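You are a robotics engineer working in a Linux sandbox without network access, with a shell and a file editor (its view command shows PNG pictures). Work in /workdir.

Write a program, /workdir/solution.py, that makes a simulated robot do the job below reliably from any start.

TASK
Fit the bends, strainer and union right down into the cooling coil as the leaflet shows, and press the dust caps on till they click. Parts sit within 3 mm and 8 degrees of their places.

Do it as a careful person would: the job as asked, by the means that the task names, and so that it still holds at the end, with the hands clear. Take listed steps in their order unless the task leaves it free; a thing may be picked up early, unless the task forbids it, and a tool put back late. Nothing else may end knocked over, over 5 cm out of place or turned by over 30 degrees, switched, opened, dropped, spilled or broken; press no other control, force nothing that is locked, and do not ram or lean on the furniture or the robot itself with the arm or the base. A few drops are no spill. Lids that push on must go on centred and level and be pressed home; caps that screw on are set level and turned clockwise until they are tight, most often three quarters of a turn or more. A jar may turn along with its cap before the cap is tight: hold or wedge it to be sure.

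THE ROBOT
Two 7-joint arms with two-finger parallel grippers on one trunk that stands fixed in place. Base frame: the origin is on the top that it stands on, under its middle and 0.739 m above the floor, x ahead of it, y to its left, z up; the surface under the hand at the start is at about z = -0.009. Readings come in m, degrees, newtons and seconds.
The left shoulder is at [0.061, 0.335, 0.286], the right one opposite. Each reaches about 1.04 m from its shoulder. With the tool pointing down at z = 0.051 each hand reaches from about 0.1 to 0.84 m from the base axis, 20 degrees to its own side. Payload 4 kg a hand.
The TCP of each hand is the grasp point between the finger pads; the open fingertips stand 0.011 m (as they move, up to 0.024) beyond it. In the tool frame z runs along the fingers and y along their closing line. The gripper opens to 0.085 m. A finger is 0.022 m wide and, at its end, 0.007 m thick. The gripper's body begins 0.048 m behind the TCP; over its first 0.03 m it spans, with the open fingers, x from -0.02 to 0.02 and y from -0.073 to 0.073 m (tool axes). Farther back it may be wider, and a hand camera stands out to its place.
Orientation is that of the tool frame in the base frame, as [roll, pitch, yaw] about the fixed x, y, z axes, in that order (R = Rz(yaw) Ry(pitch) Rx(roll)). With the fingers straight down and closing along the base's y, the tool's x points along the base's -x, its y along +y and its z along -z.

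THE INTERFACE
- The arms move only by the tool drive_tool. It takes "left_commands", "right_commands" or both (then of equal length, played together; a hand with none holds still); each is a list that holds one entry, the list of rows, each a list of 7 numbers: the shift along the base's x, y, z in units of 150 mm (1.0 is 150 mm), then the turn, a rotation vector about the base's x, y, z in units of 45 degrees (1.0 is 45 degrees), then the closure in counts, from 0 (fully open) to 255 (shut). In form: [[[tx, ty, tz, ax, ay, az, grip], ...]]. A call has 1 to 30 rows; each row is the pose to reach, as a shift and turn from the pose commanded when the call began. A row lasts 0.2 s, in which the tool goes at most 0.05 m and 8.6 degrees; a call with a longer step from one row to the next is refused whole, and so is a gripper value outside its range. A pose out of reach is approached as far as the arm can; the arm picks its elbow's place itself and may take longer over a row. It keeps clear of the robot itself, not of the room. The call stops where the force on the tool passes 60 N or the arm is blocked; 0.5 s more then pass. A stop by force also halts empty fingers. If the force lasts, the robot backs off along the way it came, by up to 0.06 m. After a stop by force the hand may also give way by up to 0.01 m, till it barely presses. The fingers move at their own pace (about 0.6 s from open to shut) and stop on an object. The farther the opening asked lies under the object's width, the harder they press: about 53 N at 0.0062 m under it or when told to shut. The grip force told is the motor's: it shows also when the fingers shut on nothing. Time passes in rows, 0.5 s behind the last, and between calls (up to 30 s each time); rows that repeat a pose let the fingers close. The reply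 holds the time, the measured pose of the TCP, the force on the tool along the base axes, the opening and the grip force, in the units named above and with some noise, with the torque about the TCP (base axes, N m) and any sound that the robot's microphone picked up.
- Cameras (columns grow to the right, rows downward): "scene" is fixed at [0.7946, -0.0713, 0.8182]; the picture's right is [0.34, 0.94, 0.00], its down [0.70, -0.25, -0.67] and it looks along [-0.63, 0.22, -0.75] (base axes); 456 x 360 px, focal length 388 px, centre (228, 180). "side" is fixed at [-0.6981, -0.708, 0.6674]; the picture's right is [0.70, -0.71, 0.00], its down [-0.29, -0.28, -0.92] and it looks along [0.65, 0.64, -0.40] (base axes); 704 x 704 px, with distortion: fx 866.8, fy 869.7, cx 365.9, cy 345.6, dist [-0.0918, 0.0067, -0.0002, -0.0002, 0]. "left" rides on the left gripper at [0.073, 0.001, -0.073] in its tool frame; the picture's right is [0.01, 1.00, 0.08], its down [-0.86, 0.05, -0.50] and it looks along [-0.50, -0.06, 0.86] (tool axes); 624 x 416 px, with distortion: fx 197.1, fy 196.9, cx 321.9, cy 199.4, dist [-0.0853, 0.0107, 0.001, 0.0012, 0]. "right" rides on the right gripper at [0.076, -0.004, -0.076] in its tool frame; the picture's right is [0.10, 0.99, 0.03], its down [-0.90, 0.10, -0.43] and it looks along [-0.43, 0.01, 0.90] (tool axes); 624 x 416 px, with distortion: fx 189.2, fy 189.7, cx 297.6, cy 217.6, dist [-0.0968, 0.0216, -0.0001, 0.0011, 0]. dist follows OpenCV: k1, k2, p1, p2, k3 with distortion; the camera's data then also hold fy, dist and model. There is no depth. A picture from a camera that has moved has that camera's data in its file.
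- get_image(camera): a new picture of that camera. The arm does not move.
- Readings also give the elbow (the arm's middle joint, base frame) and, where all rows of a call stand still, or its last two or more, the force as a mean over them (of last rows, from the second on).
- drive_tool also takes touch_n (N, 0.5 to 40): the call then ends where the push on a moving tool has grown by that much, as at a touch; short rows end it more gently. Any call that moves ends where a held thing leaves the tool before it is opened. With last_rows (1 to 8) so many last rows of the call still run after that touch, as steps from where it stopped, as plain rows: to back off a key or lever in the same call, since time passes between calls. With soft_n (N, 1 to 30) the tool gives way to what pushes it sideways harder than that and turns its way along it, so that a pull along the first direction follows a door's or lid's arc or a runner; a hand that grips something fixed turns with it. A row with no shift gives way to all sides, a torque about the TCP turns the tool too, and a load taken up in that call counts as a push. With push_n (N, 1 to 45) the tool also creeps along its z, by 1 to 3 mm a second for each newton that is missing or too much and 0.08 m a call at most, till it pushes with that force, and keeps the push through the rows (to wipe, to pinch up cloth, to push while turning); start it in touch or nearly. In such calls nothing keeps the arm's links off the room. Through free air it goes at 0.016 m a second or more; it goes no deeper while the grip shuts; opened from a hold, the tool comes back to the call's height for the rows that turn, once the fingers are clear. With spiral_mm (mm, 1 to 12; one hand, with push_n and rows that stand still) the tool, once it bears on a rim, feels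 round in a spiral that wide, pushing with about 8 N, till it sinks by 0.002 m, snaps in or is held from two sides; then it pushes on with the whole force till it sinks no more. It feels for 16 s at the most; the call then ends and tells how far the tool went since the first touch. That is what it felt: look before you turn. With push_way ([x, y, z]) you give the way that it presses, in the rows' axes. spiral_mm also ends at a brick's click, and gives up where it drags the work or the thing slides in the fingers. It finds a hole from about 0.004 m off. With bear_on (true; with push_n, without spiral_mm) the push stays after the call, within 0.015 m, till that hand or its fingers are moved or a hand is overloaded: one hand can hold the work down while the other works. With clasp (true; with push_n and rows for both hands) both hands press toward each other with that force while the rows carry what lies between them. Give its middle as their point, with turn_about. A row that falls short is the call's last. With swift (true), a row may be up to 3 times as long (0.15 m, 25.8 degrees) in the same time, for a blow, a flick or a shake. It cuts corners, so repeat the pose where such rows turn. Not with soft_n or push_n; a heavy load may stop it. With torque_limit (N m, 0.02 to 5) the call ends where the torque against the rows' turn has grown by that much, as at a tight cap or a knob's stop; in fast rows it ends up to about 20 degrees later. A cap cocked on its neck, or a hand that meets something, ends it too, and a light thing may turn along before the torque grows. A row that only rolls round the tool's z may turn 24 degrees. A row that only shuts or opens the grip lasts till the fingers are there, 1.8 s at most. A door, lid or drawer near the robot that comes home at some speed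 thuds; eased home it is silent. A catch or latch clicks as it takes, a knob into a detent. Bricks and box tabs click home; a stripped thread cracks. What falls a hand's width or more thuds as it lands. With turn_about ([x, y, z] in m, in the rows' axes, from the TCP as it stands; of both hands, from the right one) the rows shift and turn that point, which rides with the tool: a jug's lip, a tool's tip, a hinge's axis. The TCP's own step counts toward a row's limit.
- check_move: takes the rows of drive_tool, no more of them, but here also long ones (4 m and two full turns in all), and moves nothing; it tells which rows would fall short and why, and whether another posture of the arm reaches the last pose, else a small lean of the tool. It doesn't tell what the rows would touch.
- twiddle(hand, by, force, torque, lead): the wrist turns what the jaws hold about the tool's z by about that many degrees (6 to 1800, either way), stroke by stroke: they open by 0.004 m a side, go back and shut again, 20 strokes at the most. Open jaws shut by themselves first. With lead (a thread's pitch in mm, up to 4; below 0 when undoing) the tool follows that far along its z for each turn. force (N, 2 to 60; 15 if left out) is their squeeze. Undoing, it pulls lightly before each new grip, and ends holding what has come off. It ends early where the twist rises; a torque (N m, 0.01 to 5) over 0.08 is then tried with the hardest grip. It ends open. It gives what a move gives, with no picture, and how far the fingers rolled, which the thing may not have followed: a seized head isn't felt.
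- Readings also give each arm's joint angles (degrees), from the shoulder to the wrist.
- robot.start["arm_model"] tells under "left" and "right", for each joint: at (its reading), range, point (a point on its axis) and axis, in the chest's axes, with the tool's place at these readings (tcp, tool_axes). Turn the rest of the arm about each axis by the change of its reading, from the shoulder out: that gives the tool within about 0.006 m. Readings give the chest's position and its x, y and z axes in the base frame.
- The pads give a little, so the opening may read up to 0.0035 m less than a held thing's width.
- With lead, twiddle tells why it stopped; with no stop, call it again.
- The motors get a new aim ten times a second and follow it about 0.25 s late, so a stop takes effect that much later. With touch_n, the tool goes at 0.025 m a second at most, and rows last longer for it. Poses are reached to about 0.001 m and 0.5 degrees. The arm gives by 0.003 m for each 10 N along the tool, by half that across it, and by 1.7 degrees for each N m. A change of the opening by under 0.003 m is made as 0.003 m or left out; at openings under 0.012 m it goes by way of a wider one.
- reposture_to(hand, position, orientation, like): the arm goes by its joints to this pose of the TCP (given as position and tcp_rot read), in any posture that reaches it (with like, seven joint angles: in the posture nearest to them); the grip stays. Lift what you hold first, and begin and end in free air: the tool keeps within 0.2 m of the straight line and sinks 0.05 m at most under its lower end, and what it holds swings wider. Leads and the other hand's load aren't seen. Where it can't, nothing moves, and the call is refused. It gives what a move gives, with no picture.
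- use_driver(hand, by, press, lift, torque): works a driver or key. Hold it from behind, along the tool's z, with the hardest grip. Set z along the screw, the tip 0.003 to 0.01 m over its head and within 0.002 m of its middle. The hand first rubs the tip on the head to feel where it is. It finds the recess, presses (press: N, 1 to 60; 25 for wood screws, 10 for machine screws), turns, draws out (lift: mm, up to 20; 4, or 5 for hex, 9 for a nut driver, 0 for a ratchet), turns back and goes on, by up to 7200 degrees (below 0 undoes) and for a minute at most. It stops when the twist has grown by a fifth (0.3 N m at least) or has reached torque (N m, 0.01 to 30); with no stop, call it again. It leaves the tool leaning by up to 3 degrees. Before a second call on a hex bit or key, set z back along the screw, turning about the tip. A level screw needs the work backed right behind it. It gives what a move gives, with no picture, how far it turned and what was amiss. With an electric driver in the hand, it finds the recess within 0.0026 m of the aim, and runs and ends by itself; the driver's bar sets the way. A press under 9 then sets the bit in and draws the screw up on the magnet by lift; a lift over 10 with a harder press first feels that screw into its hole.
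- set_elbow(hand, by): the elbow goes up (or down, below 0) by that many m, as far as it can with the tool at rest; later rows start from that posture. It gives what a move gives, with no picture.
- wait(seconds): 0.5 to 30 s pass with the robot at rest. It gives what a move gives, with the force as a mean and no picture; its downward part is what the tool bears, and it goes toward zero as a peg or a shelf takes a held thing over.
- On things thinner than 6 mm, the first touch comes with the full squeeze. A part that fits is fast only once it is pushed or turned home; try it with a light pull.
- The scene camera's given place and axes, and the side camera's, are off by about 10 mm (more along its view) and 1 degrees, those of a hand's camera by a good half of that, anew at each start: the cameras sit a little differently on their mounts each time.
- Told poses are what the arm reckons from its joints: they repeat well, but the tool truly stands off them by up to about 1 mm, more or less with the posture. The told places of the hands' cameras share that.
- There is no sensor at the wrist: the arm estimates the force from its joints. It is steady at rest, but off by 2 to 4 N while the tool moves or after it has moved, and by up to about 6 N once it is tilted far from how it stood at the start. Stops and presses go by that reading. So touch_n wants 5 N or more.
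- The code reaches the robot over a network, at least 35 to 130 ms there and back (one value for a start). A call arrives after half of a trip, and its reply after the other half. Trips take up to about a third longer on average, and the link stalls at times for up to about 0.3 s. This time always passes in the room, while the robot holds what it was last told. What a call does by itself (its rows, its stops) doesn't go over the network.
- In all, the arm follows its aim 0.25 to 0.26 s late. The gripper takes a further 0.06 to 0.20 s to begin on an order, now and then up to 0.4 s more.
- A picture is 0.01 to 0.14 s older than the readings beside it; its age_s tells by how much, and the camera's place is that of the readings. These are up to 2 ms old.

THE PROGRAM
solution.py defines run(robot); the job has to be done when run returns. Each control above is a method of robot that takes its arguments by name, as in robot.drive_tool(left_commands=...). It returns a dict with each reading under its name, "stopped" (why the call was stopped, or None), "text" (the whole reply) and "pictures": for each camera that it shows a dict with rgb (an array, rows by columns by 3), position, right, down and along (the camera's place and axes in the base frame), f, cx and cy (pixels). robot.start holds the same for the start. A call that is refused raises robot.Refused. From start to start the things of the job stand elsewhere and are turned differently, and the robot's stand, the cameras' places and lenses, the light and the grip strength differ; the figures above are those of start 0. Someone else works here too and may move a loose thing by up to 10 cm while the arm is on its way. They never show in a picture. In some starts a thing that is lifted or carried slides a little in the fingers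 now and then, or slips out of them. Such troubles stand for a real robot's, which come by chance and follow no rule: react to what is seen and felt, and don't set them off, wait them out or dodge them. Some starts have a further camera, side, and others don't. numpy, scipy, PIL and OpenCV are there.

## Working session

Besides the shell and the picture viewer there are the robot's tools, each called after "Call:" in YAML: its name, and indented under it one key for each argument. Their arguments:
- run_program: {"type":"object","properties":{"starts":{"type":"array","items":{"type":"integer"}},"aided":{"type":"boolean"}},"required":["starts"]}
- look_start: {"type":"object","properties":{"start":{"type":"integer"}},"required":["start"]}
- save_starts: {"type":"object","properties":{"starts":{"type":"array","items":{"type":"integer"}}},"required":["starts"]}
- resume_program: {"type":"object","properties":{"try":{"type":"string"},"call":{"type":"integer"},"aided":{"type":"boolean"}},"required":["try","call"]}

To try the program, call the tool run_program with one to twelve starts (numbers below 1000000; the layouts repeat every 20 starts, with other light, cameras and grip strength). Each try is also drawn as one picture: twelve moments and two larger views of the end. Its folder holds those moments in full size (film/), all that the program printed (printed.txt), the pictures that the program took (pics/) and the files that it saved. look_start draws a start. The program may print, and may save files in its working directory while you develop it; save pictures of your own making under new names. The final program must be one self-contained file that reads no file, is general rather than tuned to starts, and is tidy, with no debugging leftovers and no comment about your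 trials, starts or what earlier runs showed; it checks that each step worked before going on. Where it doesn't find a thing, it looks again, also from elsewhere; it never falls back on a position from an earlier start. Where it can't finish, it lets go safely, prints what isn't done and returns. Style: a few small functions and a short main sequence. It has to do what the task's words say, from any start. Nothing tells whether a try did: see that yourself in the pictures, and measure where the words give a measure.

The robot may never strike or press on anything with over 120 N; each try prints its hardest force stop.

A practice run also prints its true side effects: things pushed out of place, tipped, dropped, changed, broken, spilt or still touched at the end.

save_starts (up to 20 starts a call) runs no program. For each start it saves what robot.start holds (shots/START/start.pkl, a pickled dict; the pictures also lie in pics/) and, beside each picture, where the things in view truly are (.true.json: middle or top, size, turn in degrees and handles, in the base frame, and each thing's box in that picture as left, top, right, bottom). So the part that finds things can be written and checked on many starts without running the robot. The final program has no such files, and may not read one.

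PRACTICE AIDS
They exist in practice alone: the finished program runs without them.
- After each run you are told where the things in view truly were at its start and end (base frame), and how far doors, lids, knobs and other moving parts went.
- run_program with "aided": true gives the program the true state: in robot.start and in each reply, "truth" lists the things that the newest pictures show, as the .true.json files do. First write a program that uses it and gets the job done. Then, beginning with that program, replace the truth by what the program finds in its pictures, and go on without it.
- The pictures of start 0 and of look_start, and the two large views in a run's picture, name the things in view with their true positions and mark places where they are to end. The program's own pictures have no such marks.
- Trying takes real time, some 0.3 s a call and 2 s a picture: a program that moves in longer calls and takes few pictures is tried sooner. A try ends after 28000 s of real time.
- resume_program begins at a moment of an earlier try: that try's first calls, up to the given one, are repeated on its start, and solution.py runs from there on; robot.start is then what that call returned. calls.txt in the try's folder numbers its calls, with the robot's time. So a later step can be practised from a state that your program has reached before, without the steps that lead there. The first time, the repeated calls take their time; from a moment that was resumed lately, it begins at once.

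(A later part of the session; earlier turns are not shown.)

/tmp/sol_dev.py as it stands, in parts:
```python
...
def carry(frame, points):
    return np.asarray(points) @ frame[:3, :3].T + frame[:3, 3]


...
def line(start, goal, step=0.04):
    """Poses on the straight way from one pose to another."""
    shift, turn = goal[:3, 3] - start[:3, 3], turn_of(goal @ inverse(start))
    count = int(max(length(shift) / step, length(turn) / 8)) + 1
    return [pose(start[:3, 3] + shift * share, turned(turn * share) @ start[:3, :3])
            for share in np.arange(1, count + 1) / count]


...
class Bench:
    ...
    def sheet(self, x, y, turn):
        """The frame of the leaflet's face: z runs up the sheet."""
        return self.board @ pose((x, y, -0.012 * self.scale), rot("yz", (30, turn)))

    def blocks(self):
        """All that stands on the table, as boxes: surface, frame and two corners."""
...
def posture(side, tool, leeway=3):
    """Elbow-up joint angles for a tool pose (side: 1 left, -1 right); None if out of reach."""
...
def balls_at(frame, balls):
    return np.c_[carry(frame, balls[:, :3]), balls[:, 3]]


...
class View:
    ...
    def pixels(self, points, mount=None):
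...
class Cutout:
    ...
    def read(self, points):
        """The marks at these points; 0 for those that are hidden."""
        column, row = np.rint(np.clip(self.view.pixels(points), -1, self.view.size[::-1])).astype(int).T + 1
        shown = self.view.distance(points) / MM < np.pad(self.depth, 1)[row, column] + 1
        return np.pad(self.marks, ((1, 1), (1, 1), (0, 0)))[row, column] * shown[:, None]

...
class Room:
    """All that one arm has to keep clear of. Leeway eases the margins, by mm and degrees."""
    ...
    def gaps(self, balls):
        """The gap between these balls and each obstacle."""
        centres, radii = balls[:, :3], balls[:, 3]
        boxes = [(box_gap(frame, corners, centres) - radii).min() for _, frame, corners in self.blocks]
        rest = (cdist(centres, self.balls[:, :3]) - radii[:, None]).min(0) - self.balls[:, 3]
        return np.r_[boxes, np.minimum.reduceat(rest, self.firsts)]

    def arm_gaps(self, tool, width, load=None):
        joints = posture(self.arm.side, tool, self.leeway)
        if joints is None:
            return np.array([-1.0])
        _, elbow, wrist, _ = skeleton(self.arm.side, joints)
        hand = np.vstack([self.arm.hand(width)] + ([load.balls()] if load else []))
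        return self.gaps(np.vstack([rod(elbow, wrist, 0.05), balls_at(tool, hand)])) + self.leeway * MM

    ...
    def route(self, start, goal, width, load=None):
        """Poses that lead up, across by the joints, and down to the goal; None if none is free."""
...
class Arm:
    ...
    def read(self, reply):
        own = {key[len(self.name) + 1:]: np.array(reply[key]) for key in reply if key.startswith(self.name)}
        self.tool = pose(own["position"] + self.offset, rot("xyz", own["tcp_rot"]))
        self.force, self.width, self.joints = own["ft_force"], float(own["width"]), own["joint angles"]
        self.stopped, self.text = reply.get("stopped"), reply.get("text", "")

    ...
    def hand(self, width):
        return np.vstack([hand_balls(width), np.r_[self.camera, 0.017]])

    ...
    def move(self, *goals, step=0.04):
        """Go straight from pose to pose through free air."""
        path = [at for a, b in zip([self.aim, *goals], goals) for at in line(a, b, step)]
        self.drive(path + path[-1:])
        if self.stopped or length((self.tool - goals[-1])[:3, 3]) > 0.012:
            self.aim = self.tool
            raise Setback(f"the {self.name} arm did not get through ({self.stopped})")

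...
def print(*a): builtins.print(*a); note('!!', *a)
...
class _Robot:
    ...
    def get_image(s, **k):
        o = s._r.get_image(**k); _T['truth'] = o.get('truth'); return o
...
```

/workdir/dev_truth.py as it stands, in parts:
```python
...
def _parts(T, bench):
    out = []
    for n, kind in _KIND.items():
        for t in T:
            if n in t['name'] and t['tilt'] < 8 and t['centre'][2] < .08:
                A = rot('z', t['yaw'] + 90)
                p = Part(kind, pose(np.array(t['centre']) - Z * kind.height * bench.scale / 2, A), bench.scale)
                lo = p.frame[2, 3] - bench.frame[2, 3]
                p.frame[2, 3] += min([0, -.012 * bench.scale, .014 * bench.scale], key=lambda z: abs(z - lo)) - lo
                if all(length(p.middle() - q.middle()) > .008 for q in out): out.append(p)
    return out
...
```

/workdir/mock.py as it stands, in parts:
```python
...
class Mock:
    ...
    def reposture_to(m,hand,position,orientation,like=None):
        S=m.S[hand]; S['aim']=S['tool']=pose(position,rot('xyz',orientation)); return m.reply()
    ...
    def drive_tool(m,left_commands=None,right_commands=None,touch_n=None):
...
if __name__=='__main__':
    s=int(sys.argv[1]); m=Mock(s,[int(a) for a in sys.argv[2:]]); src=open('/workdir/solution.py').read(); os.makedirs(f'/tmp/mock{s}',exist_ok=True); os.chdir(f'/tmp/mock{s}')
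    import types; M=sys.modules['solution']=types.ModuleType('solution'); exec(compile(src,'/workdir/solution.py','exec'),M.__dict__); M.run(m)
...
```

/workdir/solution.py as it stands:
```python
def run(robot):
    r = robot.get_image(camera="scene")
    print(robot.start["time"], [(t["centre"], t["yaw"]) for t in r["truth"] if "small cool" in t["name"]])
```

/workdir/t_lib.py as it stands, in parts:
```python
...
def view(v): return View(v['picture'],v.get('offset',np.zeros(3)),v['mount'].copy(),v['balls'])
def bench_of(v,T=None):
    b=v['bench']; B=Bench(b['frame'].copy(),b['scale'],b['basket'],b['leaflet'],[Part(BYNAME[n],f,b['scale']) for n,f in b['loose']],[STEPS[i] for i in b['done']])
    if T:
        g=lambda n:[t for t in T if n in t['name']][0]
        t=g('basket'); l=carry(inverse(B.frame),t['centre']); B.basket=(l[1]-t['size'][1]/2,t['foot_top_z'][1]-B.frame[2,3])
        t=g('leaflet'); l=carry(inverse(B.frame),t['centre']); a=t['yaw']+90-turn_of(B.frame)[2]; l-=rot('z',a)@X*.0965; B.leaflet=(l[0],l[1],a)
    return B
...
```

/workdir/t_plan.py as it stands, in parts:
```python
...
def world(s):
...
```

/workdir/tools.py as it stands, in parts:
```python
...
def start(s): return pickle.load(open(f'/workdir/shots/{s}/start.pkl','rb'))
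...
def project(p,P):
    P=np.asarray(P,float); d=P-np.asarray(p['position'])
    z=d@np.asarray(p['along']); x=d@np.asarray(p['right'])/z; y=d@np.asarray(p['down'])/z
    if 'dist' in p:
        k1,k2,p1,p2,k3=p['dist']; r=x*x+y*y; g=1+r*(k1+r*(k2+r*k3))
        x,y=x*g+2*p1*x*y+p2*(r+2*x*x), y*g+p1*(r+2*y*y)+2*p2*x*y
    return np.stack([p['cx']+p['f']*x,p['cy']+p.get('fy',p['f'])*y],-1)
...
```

```bash
cd /workdir && cat > t_417.py <<'E'
from t_plan import *
D=log(27,417); V=D['views']; ims=[]
for i in (61,93,94):
    v=V[i]; b=bench_of(v); w=view(v); im=v['picture']['rgb'].copy()
    for _,f,c in b.blocks()[3:7]:
        for k in range(3):
            for s in product((0,1),repeat=2):
                idx=list(s); a=np.array([c[j,n] for n,j in enumerate(idx[:k]+[0]+idx[k:])]); z=a.copy(); z[k]=c[1,k]
                for p in w.project(carry(f,np.linspace(a,z,40))) if not hasattr(w,'pixels') else w.pixels(carry(f,np.linspace(a,z,40))):
                    if np.isfinite(p).all() and abs(p).max()<3000: cv2.circle(im,(int(p[0]),int(p[1])),1,(0,255,0),-1)
    im=np.ascontiguousarray(cv2.resize(im[::-1,::-1],None,fx=.8,fy=.8,interpolation=cv2.INTER_AREA)); cv2.putText(im,str(i),(5,25),0,1,(255,255,0),2); ims.append(im)
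sheet(ims,3,'/tmp/a.png')
arms,_=world(17); r=arms[0]; b=bench_of(V[94]); room=Room(r,b)
goal=V[94]['tool']; A=room.route(r.rest,goal,.055)
names=[s for s,_,_ in b.blocks()]; names[-6:]='label','plate','plate','basket','shirt','leaflet'; names+=['STAND','other','cups']+['part']*20
for a in A[-9:]+line(A[-1],goal,.015):
    g=room.arm_gaps(a,.055); print((a[:3,3]*1e3).round(),posture(-1,a).round(),round(g.min()*1e3),names[g.argmin()],(g[5:8].min()*1e3).round(),(g[15:].min()*1e3).round())
print('line')
for a in line(r.rest,A[-1],.04)[-9:]:
    g=room.gaps(balls_at(a,r.hand(.055))); print((a[:3,3]*1e3).round(),round(g.min()*1e3),names[g.argmin()])
E
python3 t_417.py
```

```text
[530. -36. 311.] [ 24.  38.   0.  53. -15.  93. -82.] 37 leaflet 314.0 302.0
[513.  24. 288.] [ 29.  42.   0.  50. -17.  93. -81.] 46 leaflet 281.0 269.0
[487.  83. 264.] [ 34.  46.   0.  48. -19.  92. -79.] 39 leaflet 242.0 230.0
[454. 139. 239.] [ 40.  50.   0.  45. -20.  91. -78.] 39 leaflet 196.0 183.0
[412. 191. 213.] [ 45.  54.   0.  42. -22.  91. -77.] 58 leaflet 146.0 138.0
[363. 237. 186.] [ 51.  58.   0.  40. -24.  90. -75.] 84 leaflet 94.0 100.0
[308. 278. 158.] [ 56.  62.   0.  37. -25.  89. -74.] 57 steel 57.0 75.0
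[247. 311. 129.] [ 62.  66.   0.  34. -27.  89. -72.] 61 steel 61.0 67.0
[181. 337. 100.] [ 67.  70.   0.  31. -29.  88. -71.] 46 STAND 65.0 74.0
[178. 344.  91.] [ 67.  72.   0.  29. -29.  88. -72.] 42 STAND 68.0 65.0
[175. 351.  83.] [ 68.  74.   0.  26. -29.  89. -73.] 38 STAND 71.0 55.0
[173. 358.  74.] [ 68.  76.   0.  22. -29.  90. -74.] 35 STAND 76.0 46.0
[170. 365.  65.] [ 69.  79.   0.  18. -29.  91. -75.] 32 STAND 80.0 38.0
line
[241.  58. 217.] 63 part
[233.  93. 202.] 51 part
[226. 128. 187.] 34 part
[218. 163. 173.] 31 part
[211. 198. 158.] 39 part
[204. 232. 144.] 45 part
[196. 267. 129.] 50 steel
[189. 302. 115.] 53 steel
[181. 337. 100.] 46 STAND
```

View /tmp/a.png

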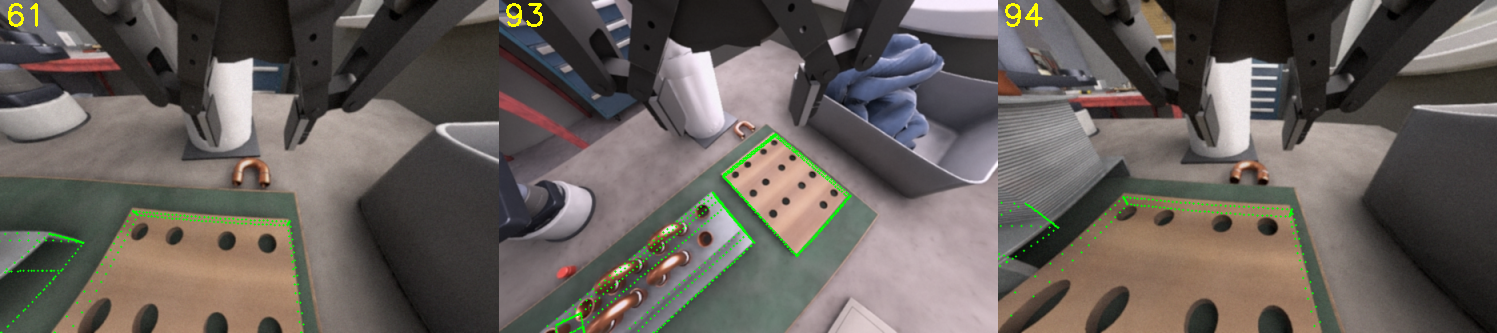

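```bash
cd /workdir && cat >> t_417.py <<'E'
print(len(A))
m=A[len(A)//2]
def arg(g): return dict(hand='right',position=g[:3,3].round(4).tolist(),orientation=Rotation.from_matrix(g[:3,:3]).as_euler('xyz',degrees=True).round(2).tolist(),like=posture(-1,g).round(1).tolist())
open('solution.py','w').write(f'''
def run(robot):
    def coil(tag):
        r = robot.get_image(camera="scene")
        print(tag, [(t["centre"], t["yaw"]) for t in r["truth"] if "small cool" in t["name"]])
    rest, mid, end = {arg(r.rest)}, {arg(m)}, {arg(A[-1])}
    coil("before")
    for g in (mid, end): print(robot.reposture_to(**g)["time"])
    coil("split")
    for g in (mid, rest): print(robot.reposture_to(**g)["time"])
    coil("back")
    print(robot.reposture_to(**end)["time"])
    coil("direct")
''')
E
python3 t_417.py | tail -1; cat solution.py | cut -c1-200
```

```text
18

def run(robot):
    def coil(tag):
        r = robot.get_image(camera="scene")
        print(tag, [(t["centre"], t["yaw"]) for t in r["truth"] if "small cool" in t["name"]])
    rest, mid, end = {'hand': 'right', 'position': [0.36, -0.5, 0.45], 'orientation': [-180.0, 0.0, -120.0], 'like': [-29.5, 4.8, 0.0, 75.2, -0.0, 100.0, -90.5]}, {'hand': 'right', 'position': [0.5302
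    coil("before")
    for g in (mid, end): print(robot.reposture_to(**g)["time"])
    coil("split")
    for g in (mid, rest): print(robot.reposture_to(**g)["time"])
    coil("back")
    print(robot.reposture_to(**end)["time"])
    coil("direct")
```

Call:
resume_program:
  try: "027_start417"
  call: 328
  aided: true

```text
start 417: the program ran to its end; ended at 858 s after 9 calls; force stops 0; side effects: none; picture: runs/029_start417/film.png
truly, at the start (base frame, m): copper return bend middle [0.142, 0.369, 0.003], turned -97.0 degrees; copper return bend middle [0.159, 0.202, 0.026], turned -91.0 degrees; copper return bend middle [0.265, 0.353, 0.026], turned -95.0 degrees; copper return bend middle [0.256, 0.284, 0.026], turned 83.0 degrees; copper return bend middle [0.311, 0.347, 0.026], turned 83.0 degrees; copper return bend middle [0.302, 0.278, 0.026], turned 83.0 degrees; copper return bend middle [0.357, 0.342, 0.026], turned 83.0 degrees; copper inlet strainer middle [0.237, -0.114, 0.036], turned 44.0 degrees; brass outlet union middle [0.264, -0.14, 0.031], turned 146.0 degrees; red dust cap middle [0.107, -0.037, 0.004], turned 33.0 degrees; blue dust cap middle [0.176, -0.154, 0.015], turned -98.0 degrees; blue shirt middle [0.319, 0.561, 0.044], its own corners (two of the hem, then the upper outer ends) [[0.316, 0.467, 0.004], [0.302, 0.574, 0.002], [0.438, 0.466, 0.013], [0.252, 0.5, 0.002]], the middle of its top edge [0.365, 0.667, 0.006], 12% lying open; coil leaflet middle [0.538, 0.026, 0.129], turned -95.0 degrees; washing basket middle [0.343, 0.567, 0.04], turned -7.0 degrees; small cooling coil middle [0.242, 0.086, 0.054], turned -97.0 degrees; coil job board middle [0.269, 0.082, 0.009], turned -97.0 degrees
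truly, at the end (base frame, m): copper return bend middle [0.142, 0.369, 0.003], turned -97.0 degrees; copper return bend middle [0.23, -0.016, 0.109], turned -37.0 degrees; copper return bend middle [0.247, 0.019, 0.109], turned -97.0 degrees; copper return bend middle [0.261, 0.135, 0.109], turned 83.0 degrees; copper return bend middle [0.238, 0.153, 0.109], turned 83.0 degrees; copper return bend middle [0.254, 0.077, 0.109], turned 83.0 degrees; copper return bend middle [0.231, 0.094, 0.109], turned 82.0 degrees; copper inlet strainer middle [0.237, -0.114, 0.036], turned 44.0 degrees; brass outlet union middle [0.264, -0.14, 0.031], turned 146.0 degrees; red dust cap middle [0.107, -0.037, 0.004], turned 33.0 degrees; blue dust cap middle [0.176, -0.154, 0.015], turned -98.0 degrees; small cooling coil middle [0.242, 0.086, 0.054], turned -97.0 degrees; blue shirt middle [0.319, 0.561, 0.044], its own corners (two of the hem, then the upper outer ends) [[0.316, 0.467, 0.004], [0.302, 0.574, 0.002], [0.438, 0.466, 0.013], [0.252, 0.5, 0.002]], the middle of its top edge [0.365, 0.667, 0.006], 12% lying open; coil job board middle [0.269, 0.082, 0.009], turned -97.0 degrees; washing basket middle [0.343, 0.567, 0.04], turned -7.0 degrees
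before []
844.0
846.6
split [([0.242, 0.086, 0.054], -97.0)]
849.6
852.6
back []
857.7
direct [([0.242, 0.086, 0.054], -97.0)]
```

```bash
cd /workdir && cat > solution.py <<'E'
import numpy as np
def run(robot):
    def coil(tag):
        for c in ("scene", "right", "left"):
            r = robot.get_image(camera=c)
            print(tag, c, [(t["centre"], t["yaw"]) for t in r["truth"] if "small cool" in t["name"]])
    print(robot.start["time"], robot.start["right_position"], robot.start["text"][-200:])
    coil("after swing")
    d = np.array([169.7-181.6, 364.8-337.1, 65.4-100.1]) / 150
    r = robot.drive_tool(right_commands=[[[*(d * s).tolist(), 0, 0, 0, 90] for s in (.5, 1, 1)]])
    coil("after move")
E
```

```text
(no output)
```

Call:
resume_program:
  try: "027_start417"
  call: 329
  aided: true

```text
start 417: the program ran to its end; ended at 848 s after 7 calls; force stops 0; side effects: none; picture: runs/030_start417/film.png
truly, at the start (base frame, m): copper return bend middle [0.142, 0.369, 0.003], turned -97.0 degrees; copper return bend middle [0.159, 0.202, 0.026], turned -91.0 degrees; copper return bend middle [0.265, 0.353, 0.026], turned -95.0 degrees; copper return bend middle [0.256, 0.284, 0.026], turned 83.0 degrees; copper return bend middle [0.311, 0.347, 0.026], turned 83.0 degrees; copper return bend middle [0.302, 0.278, 0.026], turned 83.0 degrees; copper return bend middle [0.357, 0.342, 0.026], turned 83.0 degrees; copper inlet strainer middle [0.237, -0.114, 0.036], turned 44.0 degrees; brass outlet union middle [0.264, -0.14, 0.031], turned 146.0 degrees; red dust cap middle [0.107, -0.037, 0.004], turned 33.0 degrees; blue dust cap middle [0.176, -0.154, 0.015], turned -98.0 degrees; blue shirt middle [0.319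, 0.561, 0.044], its own corners (two of the hem, then the upper outer ends) [[0.316, 0.467, 0.004], [0.302, 0.574, 0.002], [0.438, 0.466, 0.013], [0.252, 0.5, 0.002]], the middle of its top edge [0.365, 0.667, 0.006], 12% lying open; coil leaflet middle [0.538, 0.026, 0.129], turned -95.0 degrees; washing basket middle [0.343, 0.567, 0.04], turned -7.0 degrees; small cooling coil middle [0.242, 0.086, 0.054], turned -97.0 degrees; coil job board middle [0.269, 0.082, 0.009], turned -97.0 degrees
truly, at the end (base frame, m): copper return bend middle [0.142, 0.369, 0.003], turned -97.0 degrees; copper return bend middle [0.23, -0.016, 0.109], turned -37.0 degrees; copper return bend middle [0.247, 0.019, 0.109], turned -97.0 degrees; copper return bend middle [0.261, 0.135, 0.109], turned 83.0 degrees; copper return bend middle [0.238, 0.153, 0.109], turned 83.0 degrees; copper return bend middle [0.254, 0.077, 0.109], turned 83.0 degrees; copper return bend middle [0.231, 0.094, 0.109], turned 82.0 degrees; copper inlet strainer middle [0.237, -0.114, 0.036], turned 44.0 degrees; brass outlet union middle [0.264, -0.14, 0.031], turned 146.0 degrees; red dust cap middle [0.107, -0.037, 0.004], turned 33.0 degrees; blue dust cap middle [0.176, -0.154, 0.015], turned -98.0 degrees; blue shirt middle [0.319, 0.561, 0.044], its own corners (two of the hem, then the upper outer ends) [[0.316, 0.467, 0.004], [0.302, 0.574, 0.002], [0.438, 0.466, 0.013], [0.252, 0.5, 0.002]], the middle of its top edge [0.365, 0.667, 0.006], 12% lying open; washing basket middle [0.343, 0.567, 0.04], turned -7.0 degrees; small cooling coil middle [0.242, 0.086, 0.054], turned -97.0 degrees; coil job board middle [0.269, 0.082, 0.009], turned -97.0 degrees
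845.8 [0.181, 0.3371, 0.1001] _joint angles: [67.0, 69.5, 0.2, 32.4, -28.9, 87.1, -70.6]
right_elbow: [0.219, 0.0311, 0.433]
chest position: [-0.0001, 0.0001, 0.2859]
chest axes: [[1.0, 0.0, 0.0], [0.0, 1.0, 0.0], [0.0, 0.0, 1.0]]
after swing scene [([0.242, 0.086, 0.054], -97.0)]
after swing right [([0.242, 0.086, 0.054], -97.0)]
after swing left [([0.242, 0.086, 0.054], -97.0)]
after move scene [([0.242, 0.086, 0.054], -97.0)]
after move right [([0.242, 0.086, 0.054], -97.0)]
after move left [([0.242, 0.086, 0.054], -97.0)]
```

```bash
cd /workdir && cat > solution.py <<'E'
import numpy as np
def run(robot):
    def coil(tag):
        r = robot.get_image(camera="scene")
        print(tag, [(t["centre"], t["yaw"]) for t in r["truth"] if "small cool" in t["name"]])
    print(robot.start["time"], robot.start["right_position"], robot.start["right_ft_force"])
    coil("after 330")
    d = np.array([145.6-169.7, 367.6-364.8, 21.9-65.4]) / 150
    r = robot.drive_tool(right_commands=[[[*(d * s).tolist(), 0, 0, 0, 90] for s in np.linspace(.1, 1, 10)]], touch_n=10)
    coil("after 332")
E
```

```text
(no output)
```

Call:
resume_program:
  try: "027_start417"
  call: 330
  aided: true

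```text
start 417: the program ran to its end; ended at 850 s after 3 calls; force stops 0; side effects: the hand isn't clear of coil bend0; picture: runs/031_start417/film.png
truly, at the start (base frame, m): copper return bend middle [0.142, 0.369, 0.003], turned -97.0 degrees; copper return bend middle [0.159, 0.202, 0.026], turned -91.0 degrees; copper return bend middle [0.265, 0.353, 0.026], turned -95.0 degrees; copper return bend middle [0.256, 0.284, 0.026], turned 83.0 degrees; copper return bend middle [0.311, 0.347, 0.026], turned 83.0 degrees; copper return bend middle [0.302, 0.278, 0.026], turned 83.0 degrees; copper return bend middle [0.357, 0.342, 0.026], turned 83.0 degrees; copper inlet strainer middle [0.237, -0.114, 0.036], turned 44.0 degrees; brass outlet union middle [0.264, -0.14, 0.031], turned 146.0 degrees; red dust cap middle [0.107, -0.037, 0.004], turned 33.0 degrees; blue dust cap middle [0.176, -0.154, 0.015], turned -98.0 degrees; blue shirt middle [0.319, 0.561, 0.044], its own corners (two of the hem, then the upper outer ends) [[0.316, 0.467, 0.004], [0.302, 0.574, 0.002], [0.438, 0.466, 0.013], [0.252, 0.5, 0.002]], the middle of its top edge [0.365, 0.667, 0.006], 12% lying open; coil leaflet middle [0.538, 0.026, 0.129], turned -95.0 degrees; washing basket middle [0.343, 0.567, 0.04], turned -7.0 degrees; small cooling coil middle [0.242, 0.086, 0.054], turned -97.0 degrees; coil job board middle [0.269, 0.082, 0.009], turned -97.0 degrees
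truly, at the end (base frame, m): copper return bend middle [0.142, 0.369, 0.003], turned -97.0 degrees; copper return bend middle [0.23, -0.016, 0.109], turned -37.0 degrees; copper return bend middle [0.247, 0.019, 0.109], turned -97.0 degrees; copper return bend middle [0.261, 0.135, 0.109], turned 83.0 degrees; copper return bend middle [0.238, 0.153, 0.109], turned 83.0 degrees; copper return bend middle [0.254, 0.077, 0.109], turned 83.0 degrees; copper return bend middle [0.231, 0.094, 0.109], turned 82.0 degrees; copper inlet strainer middle [0.237, -0.114, 0.036], turned 44.0 degrees; brass outlet union middle [0.264, -0.14, 0.031], turned 146.0 degrees; red dust cap middle [0.107, -0.037, 0.004], turned 33.0 degrees; blue dust cap middle [0.176, -0.154, 0.015], turned -98.0 degrees; blue shirt middle [0.319, 0.561, 0.044], its own corners (two of the hem, then the upper outer ends) [[0.316, 0.467, 0.004], [0.302, 0.574, 0.002], [0.438, 0.466, 0.013], [0.252, 0.5, 0.002]], the middle of its top edge [0.365, 0.667, 0.006], 12% lying open; washing basket middle [0.343, 0.567, 0.04], turned -7.0 degrees; small cooling coil middle [0.242, 0.086, 0.054], turned -97.0 degrees; coil job board middle [0.269, 0.082, 0.009], turned -97.0 degrees
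847.0 [0.1706, 0.364, 0.0654] [0.1, 1.6, 0.5]
after 330 [([0.242, 0.086, 0.054], -97.0)]
after 332 [([0.242, 0.086, 0.054], -97.0)]
```

```bash
cd /workdir && cp /tmp/sol_dev.py solution.py; cat src/c_vision.py
```

```text
# ---------------------------------------------------------------- pictures

def sample(image, pixels, outside=np.nan):
    return ndimage.map_coordinates(image, [pixels[..., 1], pixels[..., 0]], np.float32, 1, cval=outside)


class View:
    """A picture of a hand's camera. The mount is that camera's true offset (mm and degrees)."""

    def __init__(self, picture, offset, mount, robot_balls):
        self.picture, self.mount, self.robot_balls = picture, mount, robot_balls
        self.size = picture["rgb"].shape[:2]
        axes = np.column_stack([picture[key] for key in ("right", "down", "along")])
        self.told = pose(picture["position"] + offset, turned(turn_of(axes)))

    @property
    def rgb(self):
        return cv2.GaussianBlur(self.picture["rgb"].astype(np.float32), (0, 0), 0.6)

    def frame(self, mount=None):
        mount = self.mount if mount is None else mount
        return self.told @ pose(mount[:3] * MM, turned(mount[3:]))

    def distance(self, points):
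        return length(points - self.frame()[:3, 3])

    def lens(self):
        p = self.picture
        return np.array([[p["f"], 0, p["cx"] - 0.5], [0, p.get("fy", p["f"]), p["cy"] - 0.5],
                         [0, 0, 1]]), np.array(p.get("dist", [0] * 5), float)

    def pixels(self, points, mount=None):
        matrix, (k1, k2, p1, p2, k3) = self.lens()
        local = carry(inverse(self.frame(mount)), points)
        x, y = (local[..., k] / np.maximum(local[..., 2], MM) for k in (0, 1))
        r = np.minimum(x * x + y * y, 6)
        gain = 1 + r * (k1 + r * (k2 + r * k3))
        bent = np.stack([x * gain + 2 * p1 * x * y + p2 * (r + 2 * x * x),
                         y * gain + 2 * p2 * x * y + p1 * (r + 2 * y * y)], -1)
        return bent * matrix.diagonal()[:2] + matrix[:2, 2]

    def pixel_size(self, point):
        local = carry(inverse(self.frame()), point)
        return np.sqrt(abs(local[2]) ** 3 / length(local)) / self.picture["f"]

    def shows(self, point):
        pixel, local = self.pixels(point), carry(inverse(self.frame()), point)
        return (length(local) < SIGHT and angle(local, Z) < 55
                and (0 < pixel).all() and (pixel < self.size[::-1]).all())

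    def behind(self, points, balls):
        """Which of these points the balls hide."""
        eye = self.frame()[:3, 3]
        centres = balls[:, :3] - eye
        grazing = np.sqrt(np.maximum(length(centres) ** 2 - (balls[:, 3] + 1.5 * MM) ** 2, 0))
        return (unit(points - eye) @ centres.T > grazing).any(-1)

    def cast(self, points, blocks):
        """How far off the block is that is seen toward each point, and which one it is."""
        eye, hits = self.frame()[:3, 3], []
        rays = unit(points - eye).astype(np.float32)
        for _, frame, corners in blocks:
            ways = np.moveaxis(rays @ frame[:3, :3].astype(np.float32), -1, 0) + 1e-9
            walls = (corners - carry(inverse(frame), eye)).T.tolist()
            crossings = np.array([(low / way, high / way) for (low, high), way in zip(walls, ways)])
            enter, leave = crossings.min(1).max(0), crossings.max(1).min(0)
            hits.append(np.where((0 < enter) & (enter < leave), enter, np.inf))
        return np.min(hits, 0), np.argmin(hits, 0)

    def sight_points(self):
        """For each pixel a point on its ray."""
        pixels = grid(*(np.arange(n, dtype=float) for n in self.size))[..., ::-1]
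        flat = cv2.undistortPointsIter(pixels.reshape(-1, 1, 2), *self.lens(), None, None,
                                       (cv2.TERM_CRITERIA_COUNT, 15, 0)).reshape(pixels.shape)
        return carry(self.frame(), np.dstack([flat, np.ones(flat.shape[:2])]))


# ---------------------------------------------------------------- finding the coil

def spot_coil(views, height=RIM, scales=np.arange(0.78, 1.21, 0.02)):
    """A rough estimate of the bench, from the pattern of the coil's sixteen copper sockets."""
    cell = 2 * MM
    plane = grid(np.arange(0.08, 0.52, cell), np.arange(-0.4, 0.44, cell), [height])[:, :, 0]
    image = sum(sample(np.log(view.rgb + 20) @ (-1, 0, 1), view.pixels(plane), 0) for view in views)
    image -= cv2.GaussianBlur(image, (0, 0), 6)
    window = grid(np.arange(-40, 41), np.arange(-72, 73)) * cell
    best, bench = 0.45, None
    for turn, scale in product(np.arange(-21, 22, 1.5), scales):
        pattern = cKDTree((SOCKETS * scale @ rot("z", turn).T)[:, :2])
        gap = pattern.query(window, distance_upper_bound=0.016)[0]
        template = ((gap < 0.016) - 3.2 * (gap < 0.009)).astype(np.float32)
        _, score, _, (j, i) = cv2.minMaxLoc(cv2.matchTemplate(image, template, cv2.TM_CCOEFF_NORMED))
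        if score > best:
            best = score
            bench = Bench(pose(plane[i + 40, j + 72] - Z * RIM * scale, rot("z", turn)), scale)
    return bench


def socket_outline(view, bench, socket):
    """Points round an empty socket as the view should show it: in space, as pixels, normals."""
    skin = bench.point(socket + lathed((0, 16), (-11, 13)).reshape(-1, 3))
    pixels = view.pixels(skin)
    hull = cv2.convexHull(pixels.astype(np.float32), returnPoints=False)[:, 0]
    ring = pixels[hull]
    along = unit(np.roll(ring, -1, 0) - ring) + unit(ring - np.roll(ring, 1, 0))
    return skin[hull], ring, unit(along[:, ::-1] * (1, -1))


def edge_shift(image, ring, normals, shift):
    """The shift that lays an outline on the edge of a dark thing; nan where there is none."""
    for reach in (4, 2):
        steps = np.arange(-reach, reach + 0.1, 0.25)
        inner, outer = (sample(image, (ring + shift)[:, None] + normals[:, None] * (steps + s)[:, None])
                        for s in (-0.75, 0.75))
        rise = np.nan_to_num(outer - inner)
        offsets, clear = steps[rise.argmax(1)], rise.max(1) > 0.12
        if clear.mean() < 0.7 or np.isnan(outer).any():
            return np.full(2, np.nan)
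        terms, weights = np.c_[normals, np.ones(len(ring))], clear * 1.0
        for _ in range(4):
            fit = np.linalg.lstsq(terms * weights[:, None], offsets * weights, rcond=None)[0]
            weights = clear / np.hypot(1, (terms @ fit - offsets) / 0.4)
        shift = shift + fit[:2]
    return shift


def find_sockets(view, bench, search, covers):
    """The pixels of the empty sockets' mouths; nan for those that are covered or not seen."""
    image = np.log(view.rgb + 60) @ np.float32((-0.4, 0, 1))
    outlines = {k: socket_outline(view, bench, socket) for k, socket in enumerate(SOCKETS)}
    outlines = {k: outline for k, (skin, *outline) in outlines.items()
                if view.behind(skin, np.vstack([view.robot_balls, *covers])).mean() < 0.15}
    found = np.full((len(SOCKETS), 2), np.nan)
    if outlines:
        ring, normals = (np.vstack(column)[::3] for column in zip(*outlines.values()))
        shifts = grid(*[np.arange(-search, search + 1, 2.0)] * 2).reshape(-1, 1, 2)
        rise = sample(image, ring + shifts + 2.5 * normals) - sample(image, ring + shifts - 2.5 * normals)
        shift = shifts[np.nansum(np.clip(rise, -0.5, 0.5), 1).argmax(), 0]
        for k, outline in outlines.items():
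            found[k] = view.pixels(bench.point(SOCKETS[k])) + edge_shift(image, *outline, shift)
    return found


def fit_coil(views, bench, slack, guesses=None):
    """Fit the coil's place and the camera's mount to the sockets seen; tells whether they agree.

    The slack is how far each may be off: the rims' x, y, z (mm), turn, scale (%) and the mount.
    The guesses are where the coil seems to stand in each view.
    """
    mount, slack = views[0].mount, np.array(slack, float)
    covers, same = [part.balls() for part in bench.fitted()], [bench] * len(views)
    start = np.r_[bench.point(Z * RIM) / MM, turn_of(bench.frame)[2], bench.scale * 100, mount]

    def adopt(change):
        values = start + change * slack
        bench.scale, mount[:] = values[4] / 100, values[5:]
        bench.frame = pose(values[:3] * MM - Z * RIM * bench.scale, rot("z", values[3]))

    def errors(change):
        adopt(change)
        misses = np.array([view.pixels(bench.point(SOCKETS)) for view in views]) - found
        return np.r_[change / 2, misses[~np.isnan(misses)]]

    change = np.zeros(len(slack))
    for search, places in ((8, guesses or same), (4, same), (0, same)):
        found = np.array([find_sockets(*sight, search, covers) for sight in zip(views, places)])
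        change = least_squares(errors, change, loss="soft_l1", f_scale=0.5).x
        misses = errors(change)[len(slack):]
    agreed = len(misses) >= 2 * len(views) and np.median(abs(misses)) < 0.6 and abs(change).max() < 3.5
    adopt(change * agreed)
    return agreed



# ---------------------------------------------------------------- finding what stands around

def brightest_edge(views, inner, outer):
    """Of several outlines, the one whose inner points outshine its outer ones most."""
    total = 0
    for view in views:
        image = np.log(view.rgb.mean(-1) + 8)
        rise = sample(image, view.pixels(inner)) - sample(image, view.pixels(outer))
        total += np.nansum(np.clip(rise, -0.3, 0.3), -1)
    return np.argmax(total)


def find_neighbours(views, bench):
    """Measure the basket's near rim and the leaflet's side edges."""
    rims = grid(np.arange(0.33, 0.41, 1.5 * MM), np.arange(0.07, 0.09, 2 * MM), np.linspace(-0.06, 0.14, 15))
    rims = rims.reshape(-1, 15, 3)[..., [2, 0, 1]]
    best = brightest_edge(views, carry(bench.frame, rims + Y * MM), carry(bench.frame, rims - Y * 3 * MM))
    bench.basket = tuple(rims[best, 0, 1:])
    places = list(product(np.arange(0.16, 0.23, 3 * MM), np.arange(-0.13, 0.13, 3 * MM), range(-6, 7)))
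    sheets = [bench.sheet(*place) for place in places]
    sides = (grid([0], (-y, y), np.linspace(0.02, 0.16, 6)).reshape(-1, 3) for y in (0.207, 0.213))
    bench.leaflet = places[brightest_edge(views, *([carry(sheet, side) for sheet in sheets] for side in sides))]
```

```bash
cd /workdir; ls -la --time-style=full-iso runs/02[89]_* runs/03[01]_* | grep -E 'runs|calls|solution|film.png' | awk '{print $1,$7,$9}'; sed -n '326,333p' runs/027_start417/calls.txt; echo; sed -n '326,333p' runs/028_start417/calls.txt; echo; sed -n '326,333p' runs/031_start417/calls.txt; cat > solution.py <<'E'
import numpy as np, cv2
def run(robot):
    print(robot.start["time"], robot.start["right_position"], robot.start["right_joint angles"])
    r = robot.get_image(camera="right")
    print([(t["centre"], t["yaw"]) for t in r["truth"] if "small cool" in t["name"]])
E
```

```text
runs/028_start417:  
-rw-r--r-- 00:00:00.000000000 calls.txt
-rw-r--r-- 00:00:00.000000000 film.png
-rw-r--r-- 18:09:58.547472658 solution.py
runs/029_start417:  
-rw-r--r-- 00:00:00.000000000 calls.txt
-rw-r--r-- 00:00:00.000000000 film.png
-rw-r--r-- 18:29:35.165054346 solution.py
runs/030_start417:  
-rw-r--r-- 00:00:00.000000000 calls.txt
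-rw-r--r-- 00:00:00.000000000 film.png
-rw-r--r-- 18:44:34.672568891 solution.py
runs/031_start417:  
-rw-r--r-- 00:00:00.000000000 calls.txt
-rw-r--r-- 00:00:00.000000000 film.png
-rw-r--r-- 18:45:37.756374841 solution.py
326 833.2 s drive_tool
327 834.2 s drive_tool
328 840.8 s reposture_to
329 846.0 s reposture_to
330 847.1 s drive_tool
331 847.2 s get_image
332 850.4 s drive_tool
333 852.2 s drive_tool

326 833.2 s drive_tool
327 834.2 s drive_tool
328 840.8 s reposture_to
329 846.0 s reposture_to
330 847.1 s drive_tool
331 847.2 s get_image
332 850.4 s drive_tool
333 852.2 s drive_tool

326 833.2 s drive_tool
327 834.2 s drive_tool
328 840.8 s reposture_to
329 845.8 s reposture_to
330 847.0 s drive_tool
331 847.0 s get_image
332 849.8 s drive_tool
333 849.8 s get_image
```

Call:
resume_program:
  try: "027_start417"
  call: 332
  aided: true

```text
start 417: the program ran to its end; ended at 850 s after 1 calls; force stops 0; side effects: the hand isn't clear of coil bend0; picture: runs/032_start417/film.png
truly, at the start (base frame, m): copper return bend middle [0.142, 0.369, 0.003], turned -97.0 degrees; copper return bend middle [0.159, 0.202, 0.026], turned -91.0 degrees; copper return bend middle [0.265, 0.353, 0.026], turned -95.0 degrees; copper return bend middle [0.256, 0.284, 0.026], turned 83.0 degrees; copper return bend middle [0.311, 0.347, 0.026], turned 83.0 degrees; copper return bend middle [0.302, 0.278, 0.026], turned 83.0 degrees; copper return bend middle [0.357, 0.342, 0.026], turned 83.0 degrees; copper inlet strainer middle [0.237, -0.114, 0.036], turned 44.0 degrees; brass outlet union middle [0.264, -0.14, 0.031], turned 146.0 degrees; red dust cap middle [0.107, -0.037, 0.004], turned 33.0 degrees; blue dust cap middle [0.176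, -0.154, 0.015], turned -98.0 degrees; blue shirt middle [0.319, 0.561, 0.044], its own corners (two of the hem, then the upper outer ends) [[0.316, 0.467, 0.004], [0.302, 0.574, 0.002], [0.438, 0.466, 0.013], [0.252, 0.5, 0.002]], the middle of its top edge [0.365, 0.667, 0.006], 12% lying open; coil leaflet middle [0.538, 0.026, 0.129], turned -95.0 degrees; washing basket middle [0.343, 0.567, 0.04], turned -7.0 degrees; small cooling coil middle [0.242, 0.086, 0.054], turned -97.0 degrees; coil job board middle [0.269, 0.082, 0.009], turned -97.0 degrees
truly, at the end (base frame, m): copper return bend middle [0.142, 0.369, 0.003], turned -97.0 degrees; copper return bend middle [0.23, -0.016, 0.109], turned -37.0 degrees; copper return bend middle [0.247, 0.019, 0.109], turned -97.0 degrees; copper return bend middle [0.261, 0.135, 0.109], turned 83.0 degrees; copper return bend middle [0.238, 0.153, 0.109], turned 83.0 degrees; copper return bend middle [0.254, 0.077, 0.109], turned 83.0 degrees; copper return bend middle [0.231, 0.094, 0.109], turned 82.0 degrees; copper inlet strainer middle [0.237, -0.114, 0.036], turned 44.0 degrees; brass outlet union middle [0.264, -0.14, 0.031], turned 146.0 degrees; red dust cap middle [0.107, -0.037, 0.004], turned 33.0 degrees; blue dust cap middle [0.176, -0.154, 0.015], turned -98.0 degrees; blue shirt middle [0.319, 0.561, 0.044], its own corners (two of the hem, then the upper outer ends) [[0.316, 0.467, 0.004], [0.302, 0.574, 0.002], [0.438, 0.466, 0.013], [0.252, 0.5, 0.002]], the middle of its top edge [0.365, 0.667, 0.006], 12% lying open; washing basket middle [0.343, 0.567, 0.04], turned -7.0 degrees; small cooling coil middle [0.242, 0.086, 0.054], turned -97.0 degrees; coil job board middle [0.269, 0.082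, 0.009], turned -97.0 degrees
850.2 [0.1453, 0.3677, 0.0224] [70.5, 78.7, -0.1, 25.6, -29.3, 83.2, -72.6]
[([0.242, 0.086, 0.054], -97.0)]
```

```bash
cd /workdir; cp /tmp/sol_dev.py solution.py
```

```text
(no output)
```

```bash
cd /workdir && python3 - <<'E'
s=open('runs/029_start417/solution.py').read()
s=s[:s.index('    coil("before")')]+'''    out = []
    for k in range(25):
        t = robot.wait(seconds=0.5 + 0.1 * (k % 5))["time"]
        r = robot.reposture_to(**end)
        c = [t["yaw"] for t in robot.get_image(camera="right")["truth"] if "small cool" in t["name"]]
        out.append("%.2f %.1f %.1f %s" % (r["time"] - t, r["right_joint angles"][2], r["right_joint angles"][4], c))
        robot.reposture_to(**rest)
    print("; ".join(out))
'''
open('solution.py','w').write(s)
E
```

```text
(no output)
```

Call:
resume_program:
  try: "027_start417"
  call: 328
  aided: true

```text
start 417: the program ran to its end; ended at 1135 s after 100 calls; force stops 0; side effects: none; picture: runs/033_start417/film.png
truly, at the start (base frame, m): copper return bend middle [0.142, 0.369, 0.003], turned -97.0 degrees; copper return bend middle [0.159, 0.202, 0.026], turned -91.0 degrees; copper return bend middle [0.265, 0.353, 0.026], turned -95.0 degrees; copper return bend middle [0.256, 0.284, 0.026], turned 83.0 degrees; copper return bend middle [0.311, 0.347, 0.026], turned 83.0 degrees; copper return bend middle [0.302, 0.278, 0.026], turned 83.0 degrees; copper return bend middle [0.357, 0.342, 0.026], turned 83.0 degrees; copper inlet strainer middle [0.237, -0.114, 0.036], turned 44.0 degrees; brass outlet union middle [0.264, -0.14, 0.031], turned 146.0 degrees; red dust cap middle [0.107, -0.037, 0.004], turned 33.0 degrees; blue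 dust cap middle [0.176, -0.154, 0.015], turned -98.0 degrees; blue shirt middle [0.319, 0.561, 0.044], its own corners (two of the hem, then the upper outer ends) [[0.316, 0.467, 0.004], [0.302, 0.574, 0.002], [0.438, 0.466, 0.013], [0.252, 0.5, 0.002]], the middle of its top edge [0.365, 0.667, 0.006], 12% lying open; coil leaflet middle [0.538, 0.026, 0.129], turned -95.0 degrees; washing basket middle [0.343, 0.567, 0.04], turned -7.0 degrees; small cooling coil middle [0.242, 0.086, 0.054], turned -97.0 degrees; coil job board middle [0.269, 0.082, 0.009], turned -97.0 degrees
truly, at the end (base frame, m): copper return bend middle [0.142, 0.369, 0.003], turned -97.0 degrees; copper return bend middle [0.23, -0.016, 0.109], turned -37.0 degrees; copper return bend middle [0.247, 0.019, 0.109], turned -97.0 degrees; copper return bend middle [0.261, 0.135, 0.109], turned 83.0 degrees; copper return bend middle [0.238, 0.153, 0.109], turned 83.0 degrees; copper return bend middle [0.254, 0.077, 0.109], turned 83.0 degrees; copper return bend middle [0.231, 0.094, 0.109], turned 82.0 degrees; copper inlet strainer middle [0.237, -0.114, 0.036], turned 44.0 degrees; brass outlet union middle [0.264, -0.14, 0.031], turned 146.0 degrees; red dust cap middle [0.107, -0.037, 0.004], turned 33.0 degrees; blue dust cap middle [0.176, -0.154, 0.015], turned -98.0 degrees; blue shirt middle [0.319, 0.561, 0.044], its own corners (two of the hem, then the upper outer ends) [[0.316, 0.467, 0.004], [0.302, 0.574, 0.002], [0.438, 0.466, 0.013], [0.252, 0.5, 0.002]], the middle of its top edge [0.365, 0.667, 0.006], 12% lying open; washing basket middle [0.343, 0.567, 0.04], turned -7.0 degrees
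4.90 -0.1 -28.8 [-97.0]; 5.00 -0.9 -27.9 [-97.0]; 5.00 0.8 -29.4 [-97.0]; 5.10 0.3 -29.0 [-97.0]; 5.30 -0.7 -28.1 [-97.0]; 5.20 -0.5 -28.2 [-97.0]; 5.00 -0.9 -28.2 [-97.0]; 5.80 -0.5 -28.6 [-97.0]; 5.10 -0.2 -28.6 [-97.0]; 5.00 -1.3 -27.6 [-97.0]; 5.00 -0.9 -28.0 [-97.0]; 5.00 0.2 -29.1 [-97.0]; 5.00 0.6 -29.5 [-97.0]; 5.00 -1.3 -27.7 [-97.0]; 5.20 -1.0 -28.1 [-97.0]; 5.10 0.2 -29.2 [-97.0]; 5.00 -1.0 -28.0 [-97.0]; 6.90 0.0 -28.7 [-97.0]; 5.00 -1.2 -27.8 [-97.0]; 5.00 -1.2 -27.9 [-97.0]; 5.00 -0.2 -28.6 [-97.0]; 5.00 0.9 -29.6 [-97.0]; 5.10 -1.2 -27.8 [-97.0]; 5.10 -0.5 -28.3 [-97.0]; 5.00 0.0 -29.1 [-97.0]
```

```bash
cd /workdir; cp /tmp/sol_dev.py solution.py; grep -l RESPOT runs/0[12]*/out.txt | while read f; do echo $f $(grep RESPOT $f | tr '\n' ' '); done | cut -c1-200
```

```text
runs/027_start417/out.txt RESPOT [-0.0281 0.0287 0. ]
```

```bash
cd /workdir && python3 - <<'E'
import glob,re,numpy as np
n=0
for f in sorted(glob.glob('runs/02[0-7]_*/out.txt')):
    for l in open(f):
        m=re.match(r'  #(\d+) ([\d.]+) ([lr]) (\S+) \[(.*?)\] f \[(.*?)\]',l)
        if m and ('.move.drive' in m[4] or 'swing' in m[4]):
            F=np.array(m[6].split(),float); n+=1
            if np.linalg.norm(F)>7: print(f[5:18],m[1],m[4][-50:],F)
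print(n)
E
```

```text
020_start105/ 2350 pipe_up.bring.insert.travel.move.drive.command [-2.7 -1.1 12.3]
020_start105/ 2351 pipe_up.bring.insert.move.drive.command [-2.4 -1.  12. ]
020_start105/ 2352 pipe_up.bring.insert.settle.move.drive.command [-1.9 -4.1 21. ]
020_start105/ 2353 pipe_up.bring.insert.settle.move.drive.command [-4.6 -2.1 27.1]
020_start105/ 2365 pipe_up.bring.insert.move.drive.command [-3.8 -3.4 11.3]
020_start105/ 2366 pipe_up.bring.insert.move.drive.command [-2.6 -5.5 13.3]
020_start105/ 2367 pipe_up.bring.insert.settle.move.drive.command [-0.8 -7.2 22.5]
020_start105/ 2368 pipe_up.bring.insert.settle.move.drive.command [-1.4 -7.6 31.4]
020_start106/ 284 pipe_up.bring.insert.settle.move.drive.command [ 0.4  0.9 11.7]
020_start106/ 285 pipe_up.bring.insert.settle.move.drive.command [ 1.1  2.2 15.3]
020_start106/ 299 pipe_up.bring.insert.settle.move.drive.command [-1.6  3.5 10.4]
020_start106/ 300 pipe_up.bring.insert.settle.move.drive.command [-0.6  3.8 14.6]
020_start106/ 312 pipe_up.bring.insert.move.drive.command [2.8 0.8 6.8]
020_start106/ 313 pipe_up.bring.insert.settle.move.drive.command [ 4.7  1.5 12.1]
020_start106/ 314 pipe_up.bring.insert.settle.move.drive.command [ 4.4  0.6 15.4]
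020_start110/ 1769 pipe_up.bring.insert.travel.move.drive.command [-0.3 -0.6 20.1]
020_start110/ 1770 pipe_up.bring.insert.move.drive.command [-0.4 -0.5 19.7]
020_start110/ 1771 pipe_up.bring.insert.settle.move.drive.command [-1.3 -0.3 35.2]
020_start110/ 1772 pipe_up.bring.insert.settle.move.drive.command [-1.1  0.9 43.9]
020_start110/ 1789 pipe_up.bring.insert.move.drive.command [ 1.2  3.  13.2]
020_start110/ 1790 pipe_up.bring.insert.move.drive.command [ 1.7  1.1 13.3]
020_start110/ 1791 pipe_up.bring.insert.settle.move.drive.command [ 3.1  5.3 23.9]
020_start110/ 1792 pipe_up.bring.insert.settle.move.drive.command [ 4.4 10.4 30.1]
020_start110/ 1811 pipe_up.bring.insert.settle.move.drive.command [5.1 9.2 6.3]
020_start117/ 2022 pipe_up.bring.insert.travel.move.drive.command [-1.8 -0.5 18.5]
020_start117/ 2023 pipe_up.bring.insert.move.drive.command [-1.7 -1.3 19.1]
020_start117/ 2024 pipe_up.bring.insert.settle.move.drive.command [-2.9 -2.9 31.1]
020_start117/ 2025 pipe_up.bring.insert.settle.move.drive.command [-3.2 -3.7 39.7]
020_start117/ 2041 pipe_up.bring.insert.move.drive.command [-1.1 -1.7 18.4]
020_start117/ 2042 pipe_up.bring.insert.move.drive.command [-1.3  0.5 17.7]
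020_start117/ 2043 pipe_up.bring.insert.settle.move.drive.command [-1.5  2.9 29. ]
020_start117/ 2044 pipe_up.bring.insert.settle.move.drive.command [-1.2  2.8 36.9]
020_start117/ 2059 pipe_up.bring.insert.move.drive.command [-1.6 -0.6 17.8]
020_start117/ 2060 pipe_up.bring.insert.move.drive.command [-1.7 -6.7 19.7]
020_start117/ 2061 pipe_up.bring.insert.settle.move.drive.command [-1.  -8.6 31.2]
020_start117/ 2062 pipe_up.bring.insert.settle.move.drive.command [ -0.1 -10.5  39.9]
020_start117/ 2077 pipe_up.bring.insert.move.drive.command [-1.2 -2.6 18.2]
020_start117/ 2078 pipe_up.bring.insert.move.drive.command [-2.2 -0.2 17.5]
020_start117/ 2079 pipe_up.bring.insert.settle.move.drive.command [ 0.1  0.6 27.8]
020_start117/ 2080 pipe_up.bring.insert.settle.move.drive.command [ 0.8  1.6 33.9]
020_start117/ 2370 pipe_up.bring.insert.travel.move.drive.command [-3.1  0.8 15.6]
020_start117/ 2371 pipe_up.bring.insert.move.drive.command [-3.1  0.9 15.5]
020_start117/ 2372 pipe_up.bring.insert.settle.move.drive.command [-3.7  0.7 26.2]
020_start117/ 2373 pipe_up.bring.insert.settle.move.drive.command [-3.  -0.2 33.1]
020_start117/ 2387 pipe_up.bring.insert.move.drive.command [-2.7  0.2 15.4]
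020_start117/ 2388 pipe_up.bring.insert.move.drive.command [-2.5  1.5 15.2]
020_start117/ 2389 pipe_up.bring.insert.settle.move.drive.command [-2.1  3.9 23.9]
020_start117/ 2390 pipe_up.bring.insert.settle.move.drive.command [-0.6  6.4 29.4]
020_start117/ 2404 pipe_up.bring.insert.move.drive.command [-2.7 -0.7 16.3]
020_start117/ 2405 pipe_up.bring.insert.move.drive.command [-2.9 -5.3 17.7]
020_start117/ 2406 pipe_up.bring.insert.settle.move.drive.command [-1.2 -7.3 27.9]
020_start117/ 2407 pipe_up.bring.insert.settle.move.drive.command [-0.2 -9.1 34.5]
020_start117/ 2423 pipe_up.bring.insert.move.drive.command [ 0.2  4.2 11.3]
020_start117/ 2424 pipe_up.bring.insert.move.drive.command [-0.7  6.1 11.6]
020_start117/ 2425 pipe_up.bring.insert.settle.move.drive.command [ 0.4  9.9 16.9]
020_start117/ 2426 pipe_up.bring.insert.settle.move.drive.command [ 1.8  8.5 22. ]
021_start201/ 322 pipe_up.bring.set_down.travel.move.drive.command [-2.2  3.4 13.3]
027_start417/ 395 pipe_up.bring.insert.travel.move.drive.command [-2.5  5.1 21.1]
027_start417/ 396 pipe_up.bring.insert.move.drive.command [-2.4  4.4 20.2]
027_start417/ 397 pipe_up.bring.insert.settle.move.drive.command [-6.9  8.3 32.5]
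027_start417/ 398 pipe_up.bring.insert.settle.move.drive.command [-5.9 10.1 29.8]
17732
```

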